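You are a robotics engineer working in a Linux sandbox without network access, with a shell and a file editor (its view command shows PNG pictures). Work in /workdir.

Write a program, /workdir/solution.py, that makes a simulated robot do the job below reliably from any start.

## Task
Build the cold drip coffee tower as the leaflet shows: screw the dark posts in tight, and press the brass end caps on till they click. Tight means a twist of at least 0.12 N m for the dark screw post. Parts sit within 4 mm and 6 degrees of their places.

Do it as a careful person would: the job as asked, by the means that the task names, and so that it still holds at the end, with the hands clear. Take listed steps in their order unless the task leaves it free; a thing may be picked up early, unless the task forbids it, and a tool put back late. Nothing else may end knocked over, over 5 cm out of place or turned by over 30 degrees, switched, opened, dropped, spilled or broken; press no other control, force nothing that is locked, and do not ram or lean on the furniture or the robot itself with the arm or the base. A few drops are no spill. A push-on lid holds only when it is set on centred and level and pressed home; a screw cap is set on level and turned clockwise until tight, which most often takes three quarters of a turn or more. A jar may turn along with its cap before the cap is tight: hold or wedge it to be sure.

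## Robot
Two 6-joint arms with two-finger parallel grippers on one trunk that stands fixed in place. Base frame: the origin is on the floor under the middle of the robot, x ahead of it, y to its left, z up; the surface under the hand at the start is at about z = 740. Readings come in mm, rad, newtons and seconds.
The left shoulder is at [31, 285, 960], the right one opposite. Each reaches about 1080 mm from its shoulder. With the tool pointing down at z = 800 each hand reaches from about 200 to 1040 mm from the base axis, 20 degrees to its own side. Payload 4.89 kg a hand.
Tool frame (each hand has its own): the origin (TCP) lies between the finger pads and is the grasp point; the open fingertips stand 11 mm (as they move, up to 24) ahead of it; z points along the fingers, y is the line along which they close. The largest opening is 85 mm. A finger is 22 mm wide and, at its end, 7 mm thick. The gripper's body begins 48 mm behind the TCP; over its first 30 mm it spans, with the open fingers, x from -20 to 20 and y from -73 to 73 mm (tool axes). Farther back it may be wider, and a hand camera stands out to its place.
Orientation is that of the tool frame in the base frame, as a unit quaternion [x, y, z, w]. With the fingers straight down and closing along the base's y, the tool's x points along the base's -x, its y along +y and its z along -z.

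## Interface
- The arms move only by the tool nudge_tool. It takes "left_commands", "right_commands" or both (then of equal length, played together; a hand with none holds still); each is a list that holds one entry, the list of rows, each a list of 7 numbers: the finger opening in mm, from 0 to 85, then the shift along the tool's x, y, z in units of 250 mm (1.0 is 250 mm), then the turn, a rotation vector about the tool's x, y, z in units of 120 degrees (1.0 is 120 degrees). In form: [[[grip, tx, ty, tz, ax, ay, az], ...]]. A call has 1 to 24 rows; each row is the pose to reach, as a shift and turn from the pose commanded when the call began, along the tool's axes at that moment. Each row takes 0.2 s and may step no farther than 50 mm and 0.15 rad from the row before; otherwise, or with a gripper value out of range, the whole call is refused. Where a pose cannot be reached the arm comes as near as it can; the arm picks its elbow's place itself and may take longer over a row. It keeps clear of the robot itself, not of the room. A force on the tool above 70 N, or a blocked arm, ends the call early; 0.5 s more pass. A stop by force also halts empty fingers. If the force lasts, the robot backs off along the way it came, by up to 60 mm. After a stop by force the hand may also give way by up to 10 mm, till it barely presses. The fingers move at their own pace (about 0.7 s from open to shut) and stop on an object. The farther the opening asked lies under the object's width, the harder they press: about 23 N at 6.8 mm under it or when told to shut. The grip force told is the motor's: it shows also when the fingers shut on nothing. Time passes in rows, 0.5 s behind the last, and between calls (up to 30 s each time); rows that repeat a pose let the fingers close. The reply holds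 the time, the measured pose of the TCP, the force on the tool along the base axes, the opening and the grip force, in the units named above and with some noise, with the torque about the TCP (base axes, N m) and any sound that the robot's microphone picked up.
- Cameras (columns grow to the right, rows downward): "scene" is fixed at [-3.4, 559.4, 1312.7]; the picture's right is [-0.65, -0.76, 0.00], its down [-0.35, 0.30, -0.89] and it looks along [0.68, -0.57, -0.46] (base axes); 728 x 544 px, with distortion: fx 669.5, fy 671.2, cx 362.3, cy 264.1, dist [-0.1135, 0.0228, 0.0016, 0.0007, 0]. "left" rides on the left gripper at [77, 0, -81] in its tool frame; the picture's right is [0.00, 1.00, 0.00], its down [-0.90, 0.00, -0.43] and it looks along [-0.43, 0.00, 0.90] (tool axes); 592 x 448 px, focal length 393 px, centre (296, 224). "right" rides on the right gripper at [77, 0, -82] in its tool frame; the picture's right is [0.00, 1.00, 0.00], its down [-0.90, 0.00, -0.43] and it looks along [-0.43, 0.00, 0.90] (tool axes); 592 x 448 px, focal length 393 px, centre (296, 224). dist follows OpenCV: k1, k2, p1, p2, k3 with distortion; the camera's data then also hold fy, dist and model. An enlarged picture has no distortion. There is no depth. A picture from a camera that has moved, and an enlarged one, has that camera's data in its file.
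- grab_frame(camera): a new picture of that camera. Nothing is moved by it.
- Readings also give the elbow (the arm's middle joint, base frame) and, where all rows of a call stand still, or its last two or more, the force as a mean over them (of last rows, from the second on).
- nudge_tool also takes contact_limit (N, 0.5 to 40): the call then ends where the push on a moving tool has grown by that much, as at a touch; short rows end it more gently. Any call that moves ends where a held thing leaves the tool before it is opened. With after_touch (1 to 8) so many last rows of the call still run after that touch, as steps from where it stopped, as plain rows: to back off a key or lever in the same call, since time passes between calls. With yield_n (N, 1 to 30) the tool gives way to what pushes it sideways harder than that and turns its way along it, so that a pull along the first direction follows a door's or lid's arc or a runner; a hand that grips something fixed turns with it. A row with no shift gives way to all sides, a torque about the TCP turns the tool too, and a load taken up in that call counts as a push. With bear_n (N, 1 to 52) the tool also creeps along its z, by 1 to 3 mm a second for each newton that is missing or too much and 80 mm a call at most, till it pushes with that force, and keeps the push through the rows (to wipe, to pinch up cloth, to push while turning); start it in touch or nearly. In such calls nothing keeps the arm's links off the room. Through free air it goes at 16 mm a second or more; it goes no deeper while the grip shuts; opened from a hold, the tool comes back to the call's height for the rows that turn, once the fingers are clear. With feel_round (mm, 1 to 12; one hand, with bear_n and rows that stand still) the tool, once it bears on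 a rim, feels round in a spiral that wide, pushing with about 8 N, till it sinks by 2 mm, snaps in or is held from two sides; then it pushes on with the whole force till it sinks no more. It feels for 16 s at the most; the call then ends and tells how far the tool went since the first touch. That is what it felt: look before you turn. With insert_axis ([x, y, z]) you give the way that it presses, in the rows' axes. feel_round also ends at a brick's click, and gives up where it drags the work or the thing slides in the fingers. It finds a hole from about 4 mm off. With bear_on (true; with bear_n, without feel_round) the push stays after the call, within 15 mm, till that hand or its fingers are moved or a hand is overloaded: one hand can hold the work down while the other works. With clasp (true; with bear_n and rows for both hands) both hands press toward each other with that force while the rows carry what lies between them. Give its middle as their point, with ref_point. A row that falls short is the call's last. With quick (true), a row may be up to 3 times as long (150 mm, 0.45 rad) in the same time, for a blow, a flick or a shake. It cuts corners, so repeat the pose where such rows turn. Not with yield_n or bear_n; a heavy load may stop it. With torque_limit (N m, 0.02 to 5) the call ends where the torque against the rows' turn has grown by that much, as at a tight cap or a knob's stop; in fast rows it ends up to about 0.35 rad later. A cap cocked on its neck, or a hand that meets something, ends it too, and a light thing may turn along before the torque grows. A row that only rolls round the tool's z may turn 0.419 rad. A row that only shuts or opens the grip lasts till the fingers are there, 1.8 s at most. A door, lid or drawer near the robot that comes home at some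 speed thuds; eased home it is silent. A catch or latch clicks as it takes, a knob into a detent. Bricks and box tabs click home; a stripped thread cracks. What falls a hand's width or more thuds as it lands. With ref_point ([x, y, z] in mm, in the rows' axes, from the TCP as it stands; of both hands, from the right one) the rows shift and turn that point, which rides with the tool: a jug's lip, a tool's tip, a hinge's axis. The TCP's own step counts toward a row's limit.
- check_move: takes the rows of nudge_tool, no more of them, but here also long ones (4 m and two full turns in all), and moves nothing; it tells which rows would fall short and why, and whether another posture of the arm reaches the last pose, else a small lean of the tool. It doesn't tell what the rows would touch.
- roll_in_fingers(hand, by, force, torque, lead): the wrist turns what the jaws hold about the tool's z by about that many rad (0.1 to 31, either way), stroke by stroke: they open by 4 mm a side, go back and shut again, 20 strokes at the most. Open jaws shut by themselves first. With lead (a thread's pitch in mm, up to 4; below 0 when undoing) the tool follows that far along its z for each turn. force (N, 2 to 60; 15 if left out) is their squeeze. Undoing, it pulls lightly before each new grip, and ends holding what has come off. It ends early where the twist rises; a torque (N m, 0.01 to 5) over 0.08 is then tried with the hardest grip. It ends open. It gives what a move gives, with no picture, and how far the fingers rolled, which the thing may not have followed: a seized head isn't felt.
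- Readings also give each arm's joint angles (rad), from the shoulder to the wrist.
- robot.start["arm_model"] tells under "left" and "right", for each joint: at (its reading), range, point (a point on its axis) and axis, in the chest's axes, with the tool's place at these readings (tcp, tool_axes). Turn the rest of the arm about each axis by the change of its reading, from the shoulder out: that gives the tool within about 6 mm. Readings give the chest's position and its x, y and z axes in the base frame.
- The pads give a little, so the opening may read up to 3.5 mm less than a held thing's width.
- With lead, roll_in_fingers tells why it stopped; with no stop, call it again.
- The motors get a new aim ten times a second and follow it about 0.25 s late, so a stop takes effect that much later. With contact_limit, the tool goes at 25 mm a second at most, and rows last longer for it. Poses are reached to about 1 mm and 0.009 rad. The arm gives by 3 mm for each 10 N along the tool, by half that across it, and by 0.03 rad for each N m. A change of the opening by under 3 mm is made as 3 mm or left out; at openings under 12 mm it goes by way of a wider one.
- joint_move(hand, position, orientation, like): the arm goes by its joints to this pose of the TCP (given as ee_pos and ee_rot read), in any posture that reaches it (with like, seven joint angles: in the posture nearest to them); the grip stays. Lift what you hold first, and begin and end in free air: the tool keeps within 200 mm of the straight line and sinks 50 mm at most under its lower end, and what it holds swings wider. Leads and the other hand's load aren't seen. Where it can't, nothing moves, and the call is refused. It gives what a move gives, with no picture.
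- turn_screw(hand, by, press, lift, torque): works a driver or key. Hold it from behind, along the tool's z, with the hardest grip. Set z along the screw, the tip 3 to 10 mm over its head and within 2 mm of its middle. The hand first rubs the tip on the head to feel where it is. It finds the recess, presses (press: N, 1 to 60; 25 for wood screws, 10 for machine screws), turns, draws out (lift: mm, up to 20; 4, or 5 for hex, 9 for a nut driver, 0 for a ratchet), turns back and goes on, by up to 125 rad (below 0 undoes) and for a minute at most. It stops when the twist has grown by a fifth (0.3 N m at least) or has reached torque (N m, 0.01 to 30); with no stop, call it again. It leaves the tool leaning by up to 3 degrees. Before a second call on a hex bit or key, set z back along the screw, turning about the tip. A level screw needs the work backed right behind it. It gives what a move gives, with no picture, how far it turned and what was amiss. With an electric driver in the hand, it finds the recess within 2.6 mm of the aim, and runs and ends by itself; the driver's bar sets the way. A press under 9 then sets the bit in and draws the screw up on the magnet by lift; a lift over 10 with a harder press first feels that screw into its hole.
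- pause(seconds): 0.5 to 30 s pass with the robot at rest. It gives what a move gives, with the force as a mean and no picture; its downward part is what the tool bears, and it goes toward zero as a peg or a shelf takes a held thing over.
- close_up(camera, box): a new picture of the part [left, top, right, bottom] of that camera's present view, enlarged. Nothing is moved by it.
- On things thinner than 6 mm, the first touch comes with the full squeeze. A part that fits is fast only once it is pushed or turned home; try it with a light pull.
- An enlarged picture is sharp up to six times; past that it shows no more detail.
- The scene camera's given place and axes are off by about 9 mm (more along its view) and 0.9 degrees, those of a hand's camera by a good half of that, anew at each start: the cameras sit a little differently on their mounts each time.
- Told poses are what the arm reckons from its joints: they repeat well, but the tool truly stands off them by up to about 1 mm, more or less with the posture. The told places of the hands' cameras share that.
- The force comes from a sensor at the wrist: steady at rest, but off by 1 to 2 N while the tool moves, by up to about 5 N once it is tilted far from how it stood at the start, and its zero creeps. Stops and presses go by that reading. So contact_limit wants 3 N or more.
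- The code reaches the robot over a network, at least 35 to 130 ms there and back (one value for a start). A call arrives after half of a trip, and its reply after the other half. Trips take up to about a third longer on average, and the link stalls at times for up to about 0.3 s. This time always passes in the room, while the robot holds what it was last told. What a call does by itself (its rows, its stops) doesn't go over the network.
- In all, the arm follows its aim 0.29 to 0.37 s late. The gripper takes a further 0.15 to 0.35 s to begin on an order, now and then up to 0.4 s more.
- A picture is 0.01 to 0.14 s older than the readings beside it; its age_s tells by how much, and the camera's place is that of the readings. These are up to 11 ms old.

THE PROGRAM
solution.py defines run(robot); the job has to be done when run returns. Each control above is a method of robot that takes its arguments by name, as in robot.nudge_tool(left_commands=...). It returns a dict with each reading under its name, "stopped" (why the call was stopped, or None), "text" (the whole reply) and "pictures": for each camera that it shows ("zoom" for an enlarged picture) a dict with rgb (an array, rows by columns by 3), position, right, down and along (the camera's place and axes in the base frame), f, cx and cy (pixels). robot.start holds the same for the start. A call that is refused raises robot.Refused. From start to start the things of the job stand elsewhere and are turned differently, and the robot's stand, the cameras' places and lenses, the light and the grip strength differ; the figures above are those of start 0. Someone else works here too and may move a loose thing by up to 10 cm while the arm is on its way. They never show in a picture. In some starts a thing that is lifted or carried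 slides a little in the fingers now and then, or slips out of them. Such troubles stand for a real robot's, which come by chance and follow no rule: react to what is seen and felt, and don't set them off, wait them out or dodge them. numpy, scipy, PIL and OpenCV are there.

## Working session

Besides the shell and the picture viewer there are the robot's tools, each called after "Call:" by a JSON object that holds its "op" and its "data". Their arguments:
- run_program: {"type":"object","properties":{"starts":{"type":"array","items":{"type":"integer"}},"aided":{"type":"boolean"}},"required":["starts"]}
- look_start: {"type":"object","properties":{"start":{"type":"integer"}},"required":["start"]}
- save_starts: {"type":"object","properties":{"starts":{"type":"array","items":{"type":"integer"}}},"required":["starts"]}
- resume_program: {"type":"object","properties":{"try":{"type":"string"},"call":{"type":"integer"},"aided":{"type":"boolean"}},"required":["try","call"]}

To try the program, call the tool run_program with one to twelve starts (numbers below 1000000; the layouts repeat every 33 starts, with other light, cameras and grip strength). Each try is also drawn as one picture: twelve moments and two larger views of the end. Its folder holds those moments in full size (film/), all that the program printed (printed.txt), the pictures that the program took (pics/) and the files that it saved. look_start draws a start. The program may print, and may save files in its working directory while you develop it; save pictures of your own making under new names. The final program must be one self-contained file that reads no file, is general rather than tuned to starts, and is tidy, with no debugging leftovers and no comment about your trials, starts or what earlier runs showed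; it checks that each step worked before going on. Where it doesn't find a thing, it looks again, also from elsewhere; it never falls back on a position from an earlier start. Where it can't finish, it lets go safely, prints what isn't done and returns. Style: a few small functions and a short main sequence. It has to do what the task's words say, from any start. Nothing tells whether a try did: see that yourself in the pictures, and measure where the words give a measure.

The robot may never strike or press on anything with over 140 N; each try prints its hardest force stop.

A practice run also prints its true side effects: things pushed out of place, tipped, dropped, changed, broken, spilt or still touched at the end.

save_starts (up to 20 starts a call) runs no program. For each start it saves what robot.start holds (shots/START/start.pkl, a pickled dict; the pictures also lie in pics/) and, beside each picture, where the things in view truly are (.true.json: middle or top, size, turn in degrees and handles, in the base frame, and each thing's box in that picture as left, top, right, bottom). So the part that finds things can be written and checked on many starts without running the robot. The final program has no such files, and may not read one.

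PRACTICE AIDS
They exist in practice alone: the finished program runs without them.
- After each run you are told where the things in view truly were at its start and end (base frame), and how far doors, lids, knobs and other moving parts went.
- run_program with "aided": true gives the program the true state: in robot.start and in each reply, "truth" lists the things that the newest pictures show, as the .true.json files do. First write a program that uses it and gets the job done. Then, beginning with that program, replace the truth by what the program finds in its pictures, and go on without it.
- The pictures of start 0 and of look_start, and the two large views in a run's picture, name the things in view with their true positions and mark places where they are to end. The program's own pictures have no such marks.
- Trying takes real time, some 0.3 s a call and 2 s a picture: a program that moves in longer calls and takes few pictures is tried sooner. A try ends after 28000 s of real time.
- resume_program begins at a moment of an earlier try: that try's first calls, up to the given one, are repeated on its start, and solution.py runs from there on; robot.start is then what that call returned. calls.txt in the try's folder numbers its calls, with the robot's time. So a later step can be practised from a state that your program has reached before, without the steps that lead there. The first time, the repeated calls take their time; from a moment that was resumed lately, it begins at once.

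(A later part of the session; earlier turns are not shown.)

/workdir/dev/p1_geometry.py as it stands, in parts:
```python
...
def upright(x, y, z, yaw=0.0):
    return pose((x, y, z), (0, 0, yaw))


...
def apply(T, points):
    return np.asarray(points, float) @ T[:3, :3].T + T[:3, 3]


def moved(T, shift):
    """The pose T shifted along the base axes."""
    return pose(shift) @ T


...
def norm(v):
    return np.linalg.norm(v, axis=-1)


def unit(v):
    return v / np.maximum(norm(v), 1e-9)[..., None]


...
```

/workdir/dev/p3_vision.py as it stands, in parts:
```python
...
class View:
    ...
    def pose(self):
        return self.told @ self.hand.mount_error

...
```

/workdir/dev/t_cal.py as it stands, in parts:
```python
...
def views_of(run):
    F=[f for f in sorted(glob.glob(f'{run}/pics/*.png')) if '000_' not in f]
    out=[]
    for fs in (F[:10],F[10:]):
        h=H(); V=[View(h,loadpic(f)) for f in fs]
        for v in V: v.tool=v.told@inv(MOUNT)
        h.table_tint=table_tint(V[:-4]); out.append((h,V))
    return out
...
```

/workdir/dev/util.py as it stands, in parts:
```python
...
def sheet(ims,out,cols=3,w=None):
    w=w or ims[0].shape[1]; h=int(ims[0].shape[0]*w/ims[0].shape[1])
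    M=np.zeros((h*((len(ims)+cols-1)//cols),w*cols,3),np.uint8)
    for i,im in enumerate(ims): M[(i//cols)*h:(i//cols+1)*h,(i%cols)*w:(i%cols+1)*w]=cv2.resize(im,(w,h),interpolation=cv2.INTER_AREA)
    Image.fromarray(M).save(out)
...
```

View /workdir/pics/m.png

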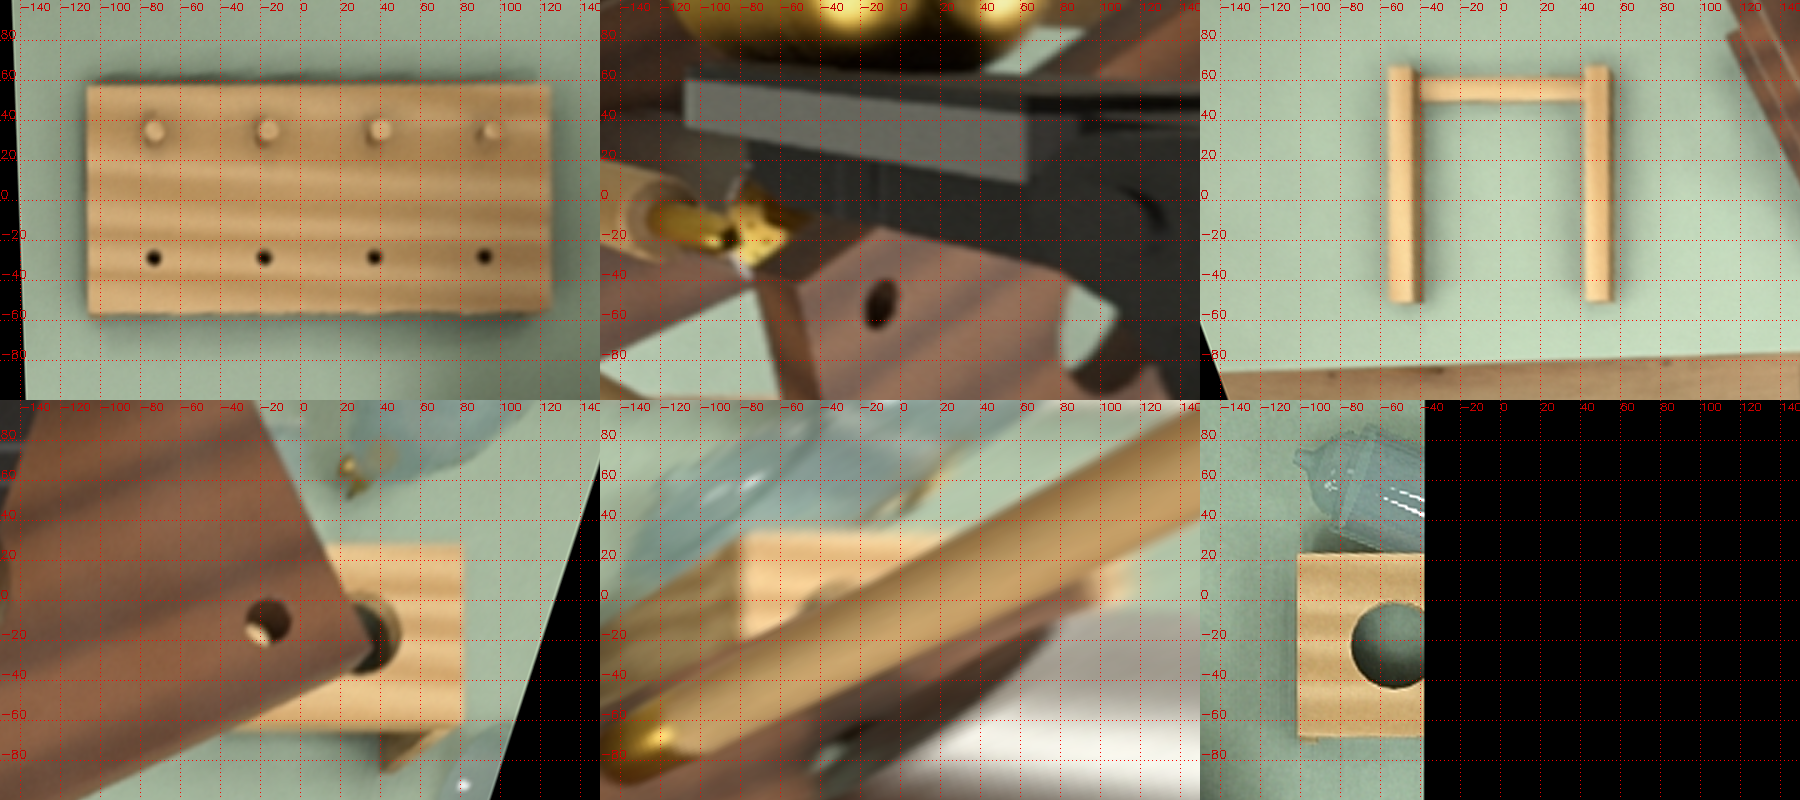

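```bash
cd /workdir
cat > dev/p2_kinds.py <<'E'

# ---------------------------------------------------------------- the kit

def ring(x, y, z, radius, count):
    """Points on a level circle and their tangents."""
    a = (np.arange(count) + 0.5) * 2 * np.pi / count
    return np.c_[x + radius * np.cos(a), y + radius * np.sin(a), z + 0 * a], np.c_[-np.sin(a), np.cos(a), 0 * a]


def line(start, end, step):
    """Points on a straight line and their tangents."""
    count = int(norm(end - start) / step) + 1
    t = (np.arange(count)[:, None] + 0.5) / count
    return start + t * (end - start), np.tile(unit(end - start), (count, 1))


def stack(curves):
    return [np.concatenate(column) for column in zip(*curves)]


class Round:
    """A turned part, given by (radius, height) pairs from its foot to its top.

    band: the heights between which it may be gripped. hollow: radius and depth of its mouth.
    rests: the (tilt, height of the support) in which it is looked for first.
    """

    def __init__(self, name, colours, profile, band, rests=((0, 0),), hollow=None):
        self.name, self.colours, self.band, self.rests, self.hollow = name, colours, band, rests, hollow
        self.r, self.z = np.array(profile, float).T
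        self.height, self.radius = self.z[-1], self.r.max()
        self.middle = UP * self.height / 2
        self.size = np.hypot(self.radius, self.height / 2)
        self.levels = np.unique(np.r_[self.z[1:] - 0.02, self.z[:-1] + 0.02, np.arange(0.5, self.height, 2)])
        self.width = 2 * self.radius_at(np.linspace(*band, 40)).max()
        self.hull = stack([ring(0, 0, z, r, 16) for r, z in profile])[0]

    def radius_at(self, z):
        return np.interp(z, self.z + 1e-6 * np.arange(len(self.z)), self.r, left=0, right=0)

    def gap(self, points):
        """Distance from points in the part's frame to the part."""
        r, z = np.hypot(points[..., 0], points[..., 1]), points[..., 2]
        best = np.full(r.shape, np.inf)
        for r0, z0, r1, z1 in zip(np.r_[0, self.r], np.r_[0, self.z], np.r_[self.r, 0], np.r_[self.z, self.height]):
            t = np.clip(((r - r0) * (r1 - r0) + (z - z0) * (z1 - z0)) / ((r1 - r0) ** 2 + (z1 - z0) ** 2), 0, 1)
            best = np.minimum(best, (r - r0 - t * (r1 - r0)) ** 2 + (z - z0 - t * (z1 - z0)) ** 2)
        gap = np.sqrt(best) * np.where(r < self.radius_at(z), -1, 1)
        if self.hollow:
            to_wall = np.hypot(self.hollow[0] - r, np.maximum(z - self.height, 0))
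            gap = np.where(r < self.hollow[0], np.maximum(gap, np.minimum(to_wall, z - self.height + self.hollow[1])), gap)
        return gap

    def balls(self):
        """Balls (x, y, z, radius) that fill out the part's skin."""
        balls = []
        for z in np.linspace(4, self.height - 4, int(self.height / 11) + 2):
            r = self.radius_at(np.array([z - 3, z, z + 3])).max()
            size = min(r if r < 12 else 6, z, self.height - z)
            points = ring(0, 0, z, r - size, 1 if r == size else int(4 + r / 4))[0]
            balls.append(np.c_[points, np.full(len(points), size)])
        return np.vstack(balls)

    def cuts(self, points, eye):
        """For the sight lines to these points: whether the part lies before the point, and anywhere on the line."""
        way = points - eye
        t = (self.levels - eye[2]) / np.where(abs(way[:, 2:]) < 1e-6, 1e-6, way[:, 2:])
        t = np.c_[t, -(way[:, :2] @ eye[:2]) / np.maximum(norm(way[:, :2]) ** 2, 1e-9)]
        x, y, z = (eye[k] + t * way[:, k:k + 1] for k in range(3))
        r = np.hypot(x, y)
        hit = r < self.radius_at(z) - 0.25
        solid = (r > self.hollow[0] + 0.25) | (z < self.height - self.hollow[1] - 0.25) if self.hollow else True
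        return (hit & solid & (t < 1)).any(1), hit.any(1)

    def hides(self, points, eye):
        return self.cuts(points, eye)[0] & (self.colours[0] != 'glass')

    def edges(self, eye):
        """The edges seen from eye: points, tangents, and which of them belong to the outline."""
        mouth = [(self.hollow[0], self.height)] if self.hollow else []
        curves = [ring(0, 0, z, r, int(10 + 1.3 * r)) for r, z in [*zip(self.r, self.z), *mouth]]
        away, bearing = max(norm(eye[:2]), 1e-6), np.arctan2(eye[1], eye[0])
        for r0, z0, r1, z1 in zip(self.r, self.z, self.r[1:], self.z[1:]):
            cosine = (r0 + (r1 - r0) * (eye[2] - z0) / (z1 - z0)) / away if z1 - z0 > 1 else 2
            for a in bearing + np.arccos(cosine) * np.array([-1, 1]) if abs(cosine) < 1 else ():
                curves.append(line(*np.array([[r * np.cos(a), r * np.sin(a), z] for r, z in ((r0, z0), (r1, z1))]), 4))
        points, tangents = stack(curves)
        hidden, inner = self.cuts(points, eye)
        seen = ~inner | (points[:, 2] > self.height - 0.5) if self.colours[0] == 'glass' else ~hidden
        return points[seen], tangents[seen], ~inner[seen]


class Slab:
    """A board with round holes (x, y, radius) in its top; through is the radius of an open hole in its middle."""

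    def __init__(self, name, colours, box, holes=(), through=0, rests=((0, 0),)):
        self.name, self.colours, self.holes, self.through, self.rests = name, colours, holes, through, rests
        self.half, self.height = np.array(box) / 2, box[2]
        self.middle = UP * self.height / 2
        self.size = norm(self.half)
        self.hull = np.vstack([self.corners(0), self.corners(self.height)])

    def corners(self, z, inset=0.0):
        a, b = self.half[:2] - inset
        return np.array([[a, b, z], [-a, b, z], [-a, -b, z], [a, -b, z]])

    def border(self, z, inset, step):
        corners = self.corners(z, inset)
        return stack([line(p, q, step) for p, q in zip(corners, np.roll(corners, -1, 0))])

    def gap(self, points):
        q = abs(points - self.middle) - self.half
        gap = norm(np.maximum(q, 0)) + np.minimum(q.max(-1), 0)
        inside = self.through - norm(points[..., :2])
        return np.where(inside > 0, np.hypot(inside, np.maximum(q[..., 2], 0)), gap)

    def balls(self):
        points = np.vstack([self.corners(5, 4), self.border(5, 5, 14)[0], self.border(5, 28, 18)[0]])
        return np.c_[points, np.full(len(points), 5.0)]

    def hides(self, points, eye):
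        hidden = np.zeros(len(points), bool)
        for z in (0.5, self.height - 0.5):
            t = (z - eye[2]) / (points[:, 2:] - eye[2] + 1e-9)
            hidden |= (t[:, 0] > 0) & (t[:, 0] < 0.998) & (self.gap(eye + t * (points - eye)) < 0)
        return hidden

    def edges(self, eye):
        rim = self.border(self.height, 0, 9)
        points, tangents = stack([rim] + [ring(x, y, self.height, r, int(10 + 0.9 * r)) for x, y, r in self.holes])
        return points, tangents, np.arange(len(points)) < len(rim[0])


CORNERS = np.array([[72, 45], [-72, 45], [-72, -45], [72, -45]], float)

BASE = Slab('base', ('dark',), (190, 130, 20), [(0, 0, 33.3)] + [(x, y, r) for x, y in CORNERS for r in (4.2, 7.5)])
PLATE = Slab('plate', ('dark',), (184, 124, 10), [(0, 0, 21.9)] + [(x, y, 5.6) for x, y in CORNERS], 22, [(0, 14)])
RACK = Slab('rack', ('pale',), (236, 116, 20))
STAND = Slab('stand', ('pale',), (184, 92, 46), [(-44, 0, 22), (44, 0, 22)])
LEAFLET = Slab('leaflet', ('white',), (250, 340, 4), rests=[(60, 0)])

DARK_POST = Round('dark post', ('dark', 'brass'), [
    (3, 0), (4, 2), (4, 8), (11, 8), (11, 113), (4.9, 113), (4.9, 134), (3, 138)], (62, 113), [(0, 12)])
PALE_POST = Round('pale post', ('pale', 'brass'), [
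    (11, 0), (11, 136), (4.9, 136), (4.9, 153), (3, 157)], (85, 136), [(0, 20)])
CARAFE = Round('carafe', ('glass',), [(27.5, 0), (31.8, 4), (31.8, 46), (24.5, 63.5), (26.2, 76)], (12, 46))
FUNNEL = Round('funnel', ('glass',), [(4.3, 0), (5, 9), (16, 17), (20.7, 22), (20.7, 30), (28, 30), (28, 86)],
               (34, 86), [(0, 0), (0, 16), (53, 0), (93, 0)], (26, 52))
BASKET = Round('basket', ('steel', 'coffee'), [(20, 0), (23.8, 4), (24, 70)], (20, 70), hollow=(22, 10))
SCREEN = Round('screen', ('brass',), [(19, 0), (20, 1), (20, 3), (6, 3), (6, 23)], (4, 23))
CAP = Round('cap', ('brass',), [(11.3, 0), (11.3, 20), (6, 24), (0.5, 25)], (1, 20))
GLOBE = Round('globe', ('glass', 'brass'), [
    (3, 0), (3, 6), (7, 6), (7, 20), (21, 28), (21, 38), (27, 38), (34.7, 52), (38.6, 60), (41, 75), (39.5, 89),
    (34.8, 101), (26.7, 111), (27, 126)], (111.5, 126), [(0, 0), (0, 8)], (24.5, 20))
LID = Round('lid', ('pale',), [
    (21.3, 0), (23, 2), (23, 8), (29, 8), (29, 13.5), (7.8, 15), (7.8, 24), (11, 28.5), (9.7, 35)], (17, 35))


class Thing:
    """Something in the room: its kind and where it was last seen."""

    def __init__(self, kind, where):
        self.kind, self.pose = kind, where

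    @property
    def middle(self):
        return apply(self.pose, self.kind.middle)

    def gap(self, points):
        return self.kind.gap(apply(inv(self.pose), points))

    def balls(self):
        balls = self.kind.balls()
        return np.c_[apply(self.pose, balls[:, :3]), balls[:, 3]]

    def edges(self, eye):
        """Points, tangents, a point just inside each, and which belong to the outline."""
        points, tangents, outline = self.kind.edges(apply(inv(self.pose), eye))
        inside = points * [0, 0, 0.96] + 0.04 * self.kind.middle
        return apply(self.pose, points), tangents @ self.pose[:3, :3].T, apply(self.pose, inside), outline

    def hides(self, points, eye):
        """Which of the points it hides from eye."""
        near = norm(np.cross(unit(points - eye), self.middle - eye)) < self.kind.size
        if near.any():
            back = inv(self.pose)
            near[near] = self.kind.hides(apply(back, points[near]), apply(back, eye))
        return near


def resting(kind, x, y, level, tilt=0.0, yaw=0.0):
    """The pose with the part's middle over (x, y), its top leaning towards yaw and its lowest point on that level."""
    T = upright(0, 0, 0, yaw) @ pose(turn=(0, tilt, 0))
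    return moved(T, [*([x, y] - apply(T, kind.middle)[:2]), level - apply(T, kind.hull)[:, 2].min()])
E
cat > /tmp/tint.py <<'E'
exec(open('dev/t_cal.py').read().split("if __name__")[0])
ims=[]
for s in (102,105,108,110):
  for h,V in views_of(f'runs/007_start{s}'):
    ims.append(V[1].rgb)
sheet(ims,'pics/m.png',4,440)
E
python /tmp/tint.py
```

```text
(no output)
```

```bash
cd /workdir; ls; ls dev; cat dev/p1_geometry.py; cat dev/p2_kinds.py
```

```text
dev
lg.sh
mont.py
pics
runs
shots
solution.py
start0
truth.py
lib0.py
m1.py
m2.py
p1_geometry.py
p2_kinds.py
p3_vision.py
t_cal.py
util.py
"""Builds the cold drip coffee tower of the leaflet with two arms and their hand cameras.

Lengths are in mm and angles in rad. A pose is a 4 x 4 matrix in the robot's base frame.
A part's own frame has its origin under the middle of the part and z up along its axis.
"""
import cv2
import numpy as np
from scipy import ndimage
from scipy.spatial.transform import Rotation

DEG = np.pi / 180
UP = np.array([0.0, 0.0, 1.0])
TABLE = 740.0


# ---------------------------------------------------------------- poses

def pose(shift=(0, 0, 0), turn=(0, 0, 0)):
    """The pose with that origin and that rotation vector."""
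    T = np.eye(4)
    T[:3, :3] = cv2.Rodrigues(np.array(turn, float))[0]
    T[:3, 3] = shift
    return T


def upright(x, y, z, yaw=0.0):
    return pose((x, y, z), (0, 0, yaw))


def inv(T):
    return np.linalg.inv(T)


def apply(T, points):
    return np.asarray(points, float) @ T[:3, :3].T + T[:3, 3]


def moved(T, shift):
    """The pose T shifted along the base axes."""
    return pose(shift) @ T


def turn_of(T):
    return Rotation.from_matrix(T[:3, :3]).as_rotvec()


def yaw_of(T):
    return np.arctan2(T[1, 0], T[0, 0])


def tilt_of(T):
    return np.arccos(np.clip(T[2, 2], -1, 1))


def norm(v):
    return np.linalg.norm(v, axis=-1)


def unit(v):
    return v / np.maximum(norm(v), 1e-9)[..., None]


def wrap(angle, period=2 * np.pi):
    return (angle + period / 2) % period - period / 2


def between(A, B, parts):
    """Poses at the given fractions of the straight way from A to B."""
    parts = np.asarray(parts, float)[:, None]
    T = np.tile(A, (len(parts), 1, 1))
    T[:, :3, :3] = A[:3, :3] @ Rotation.from_rotvec(parts * turn_of(inv(A) @ B)).as_matrix()
    T[:, :3, 3] += parts * (B[:3, 3] - A[:3, 3])
    return T


# ---------------------------------------------------------------- the kit

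def ring(x, y, z, radius, count):
    """Points on a level circle and their tangents."""
    a = (np.arange(count) + 0.5) * 2 * np.pi / count
    return np.c_[x + radius * np.cos(a), y + radius * np.sin(a), z + 0 * a], np.c_[-np.sin(a), np.cos(a), 0 * a]


def line(start, end, step):
    """Points on a straight line and their tangents."""
    count = int(norm(end - start) / step) + 1
    t = (np.arange(count)[:, None] + 0.5) / count
    return start + t * (end - start), np.tile(unit(end - start), (count, 1))


def stack(curves):
    return [np.concatenate(column) for column in zip(*curves)]


class Round:
    """A turned part, given by (radius, height) pairs from its foot to its top.

    band: the heights between which it may be gripped. hollow: radius and depth of its mouth.
    rests: the (tilt, height of the support) in which it is looked for first.
    """

    def __init__(self, name, colours, profile, band, rests=((0, 0),), hollow=None):
        self.name, self.colours, self.band, self.rests, self.hollow = name, colours, band, rests, hollow
        self.r, self.z = np.array(profile, float).T
        self.height, self.radius = self.z[-1], self.r.max()
        self.middle = UP * self.height / 2
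        self.size = np.hypot(self.radius, self.height / 2)
        self.levels = np.unique(np.r_[self.z[1:] - 0.02, self.z[:-1] + 0.02, np.arange(0.5, self.height, 2)])
        self.width = 2 * self.radius_at(np.linspace(*band, 40)).max()
        self.hull = stack([ring(0, 0, z, r, 16) for r, z in profile])[0]

    def radius_at(self, z):
        return np.interp(z, self.z + 1e-6 * np.arange(len(self.z)), self.r, left=0, right=0)

    def gap(self, points):
        """Distance from points in the part's frame to the part."""
        r, z = np.hypot(points[..., 0], points[..., 1]), points[..., 2]
        best = np.full(r.shape, np.inf)
        for r0, z0, r1, z1 in zip(np.r_[0, self.r], np.r_[0, self.z], np.r_[self.r, 0], np.r_[self.z, self.height]):
            t = np.clip(((r - r0) * (r1 - r0) + (z - z0) * (z1 - z0)) / ((r1 - r0) ** 2 + (z1 - z0) ** 2), 0, 1)
            best = np.minimum(best, (r - r0 - t * (r1 - r0)) ** 2 + (z - z0 - t * (z1 - z0)) ** 2)
        gap = np.sqrt(best) * np.where(r < self.radius_at(z), -1, 1)
        if self.hollow:
            to_wall = np.hypot(self.hollow[0] - r, np.maximum(z - self.height, 0))
            gap = np.where(r < self.hollow[0], np.maximum(gap, np.minimum(to_wall, z - self.height + self.hollow[1])), gap)
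        return gap

    def balls(self):
        """Balls (x, y, z, radius) that fill out the part's skin."""
        balls = []
        for z in np.linspace(4, self.height - 4, int(self.height / 11) + 2):
            r = self.radius_at(np.array([z - 3, z, z + 3])).max()
            size = min(r if r < 12 else 6, z, self.height - z)
            points = ring(0, 0, z, r - size, 1 if r == size else int(4 + r / 4))[0]
            balls.append(np.c_[points, np.full(len(points), size)])
        return np.vstack(balls)

    def cuts(self, points, eye):
        """For the sight lines to these points: whether the part lies before the point, and anywhere on the line."""
        way = points - eye
        t = (self.levels - eye[2]) / np.where(abs(way[:, 2:]) < 1e-6, 1e-6, way[:, 2:])
        t = np.c_[t, -(way[:, :2] @ eye[:2]) / np.maximum(norm(way[:, :2]) ** 2, 1e-9)]
        x, y, z = (eye[k] + t * way[:, k:k + 1] for k in range(3))
        r = np.hypot(x, y)
        hit = r < self.radius_at(z) - 0.25
        solid = (r > self.hollow[0] + 0.25) | (z < self.height - self.hollow[1] - 0.25) if self.hollow else True
        return (hit & solid & (t < 1)).any(1), hit.any(1)

    def hides(self, points, eye):
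        return self.cuts(points, eye)[0] & (self.colours[0] != 'glass')

    def edges(self, eye):
        """The edges seen from eye: points, tangents, and which of them belong to the outline."""
        mouth = [(self.hollow[0], self.height)] if self.hollow else []
        curves = [ring(0, 0, z, r, int(10 + 1.3 * r)) for r, z in [*zip(self.r, self.z), *mouth]]
        away, bearing = max(norm(eye[:2]), 1e-6), np.arctan2(eye[1], eye[0])
        for r0, z0, r1, z1 in zip(self.r, self.z, self.r[1:], self.z[1:]):
            cosine = (r0 + (r1 - r0) * (eye[2] - z0) / (z1 - z0)) / away if z1 - z0 > 1 else 2
            for a in bearing + np.arccos(cosine) * np.array([-1, 1]) if abs(cosine) < 1 else ():
                curves.append(line(*np.array([[r * np.cos(a), r * np.sin(a), z] for r, z in ((r0, z0), (r1, z1))]), 4))
        points, tangents = stack(curves)
        hidden, inner = self.cuts(points, eye)
        seen = ~inner | (points[:, 2] > self.height - 0.5) if self.colours[0] == 'glass' else ~hidden
        return points[seen], tangents[seen], ~inner[seen]


class Slab:
    """A board with round holes (x, y, radius) in its top; through is the radius of an open hole in its middle."""

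    def __init__(self, name, colours, box, holes=(), through=0, rests=((0, 0),)):
        self.name, self.colours, self.holes, self.through, self.rests = name, colours, holes, through, rests
        self.half, self.height = np.array(box) / 2, box[2]
        self.middle = UP * self.height / 2
        self.size = norm(self.half)
        self.hull = np.vstack([self.corners(0), self.corners(self.height)])

    def corners(self, z, inset=0.0):
        a, b = self.half[:2] - inset
        return np.array([[a, b, z], [-a, b, z], [-a, -b, z], [a, -b, z]])

    def border(self, z, inset, step):
        corners = self.corners(z, inset)
        return stack([line(p, q, step) for p, q in zip(corners, np.roll(corners, -1, 0))])

    def gap(self, points):
        q = abs(points - self.middle) - self.half
        gap = norm(np.maximum(q, 0)) + np.minimum(q.max(-1), 0)
        inside = self.through - norm(points[..., :2])
        return np.where(inside > 0, np.hypot(inside, np.maximum(q[..., 2], 0)), gap)

    def balls(self):
        points = np.vstack([self.corners(5, 4), self.border(5, 5, 14)[0], self.border(5, 28, 18)[0]])
        return np.c_[points, np.full(len(points), 5.0)]

    def hides(self, points, eye):
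        hidden = np.zeros(len(points), bool)
        for z in (0.5, self.height - 0.5):
            t = (z - eye[2]) / (points[:, 2:] - eye[2] + 1e-9)
            hidden |= (t[:, 0] > 0) & (t[:, 0] < 0.998) & (self.gap(eye + t * (points - eye)) < 0)
        return hidden

    def edges(self, eye):
        rim = self.border(self.height, 0, 9)
        points, tangents = stack([rim] + [ring(x, y, self.height, r, int(10 + 0.9 * r)) for x, y, r in self.holes])
        return points, tangents, np.arange(len(points)) < len(rim[0])


CORNERS = np.array([[72, 45], [-72, 45], [-72, -45], [72, -45]], float)

BASE = Slab('base', ('dark',), (190, 130, 20), [(0, 0, 33.3)] + [(x, y, r) for x, y in CORNERS for r in (4.2, 7.5)])
PLATE = Slab('plate', ('dark',), (184, 124, 10), [(0, 0, 21.9)] + [(x, y, 5.6) for x, y in CORNERS], 22, [(0, 14)])
RACK = Slab('rack', ('pale',), (236, 116, 20))
STAND = Slab('stand', ('pale',), (184, 92, 46), [(-44, 0, 22), (44, 0, 22)])
LEAFLET = Slab('leaflet', ('white',), (250, 340, 4), rests=[(60, 0)])

DARK_POST = Round('dark post', ('dark', 'brass'), [
    (3, 0), (4, 2), (4, 8), (11, 8), (11, 113), (4.9, 113), (4.9, 134), (3, 138)], (62, 113), [(0, 12)])
PALE_POST = Round('pale post', ('pale', 'brass'), [
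    (11, 0), (11, 136), (4.9, 136), (4.9, 153), (3, 157)], (85, 136), [(0, 20)])
CARAFE = Round('carafe', ('glass',), [(27.5, 0), (31.8, 4), (31.8, 46), (24.5, 63.5), (26.2, 76)], (12, 46))
FUNNEL = Round('funnel', ('glass',), [(4.3, 0), (5, 9), (16, 17), (20.7, 22), (20.7, 30), (28, 30), (28, 86)],
               (34, 86), [(0, 0), (0, 16), (53, 0), (93, 0)], (26, 52))
BASKET = Round('basket', ('steel', 'coffee'), [(20, 0), (23.8, 4), (24, 70)], (20, 70), hollow=(22, 10))
SCREEN = Round('screen', ('brass',), [(19, 0), (20, 1), (20, 3), (6, 3), (6, 23)], (4, 23))
CAP = Round('cap', ('brass',), [(11.3, 0), (11.3, 20), (6, 24), (0.5, 25)], (1, 20))
GLOBE = Round('globe', ('glass', 'brass'), [
    (3, 0), (3, 6), (7, 6), (7, 20), (21, 28), (21, 38), (27, 38), (34.7, 52), (38.6, 60), (41, 75), (39.5, 89),
    (34.8, 101), (26.7, 111), (27, 126)], (111.5, 126), [(0, 0), (0, 8)], (24.5, 20))
LID = Round('lid', ('pale',), [
    (21.3, 0), (23, 2), (23, 8), (29, 8), (29, 13.5), (7.8, 15), (7.8, 24), (11, 28.5), (9.7, 35)], (17, 35))


class Thing:
    """Something in the room: its kind and where it was last seen."""

    def __init__(self, kind, where):
        self.kind, self.pose = kind, where

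    @property
    def middle(self):
        return apply(self.pose, self.kind.middle)

    def gap(self, points):
        return self.kind.gap(apply(inv(self.pose), points))

    def balls(self):
        balls = self.kind.balls()
        return np.c_[apply(self.pose, balls[:, :3]), balls[:, 3]]

    def edges(self, eye):
        """Points, tangents, a point just inside each, and which belong to the outline."""
        points, tangents, outline = self.kind.edges(apply(inv(self.pose), eye))
        inside = points * [0, 0, 0.96] + 0.04 * self.kind.middle
        return apply(self.pose, points), tangents @ self.pose[:3, :3].T, apply(self.pose, inside), outline

    def hides(self, points, eye):
        """Which of the points it hides from eye."""
        near = norm(np.cross(unit(points - eye), self.middle - eye)) < self.kind.size
        if near.any():
            back = inv(self.pose)
            near[near] = self.kind.hides(apply(back, points[near]), apply(back, eye))
        return near


def resting(kind, x, y, level, tilt=0.0, yaw=0.0):
    """The pose with the part's middle over (x, y), its top leaning towards yaw and its lowest point on that level."""
    T = upright(0, 0, 0, yaw) @ pose(turn=(0, tilt, 0))
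    return moved(T, [*([x, y] - apply(T, kind.middle)[:2]), level - apply(T, kind.hull)[:, 2].min()])
```

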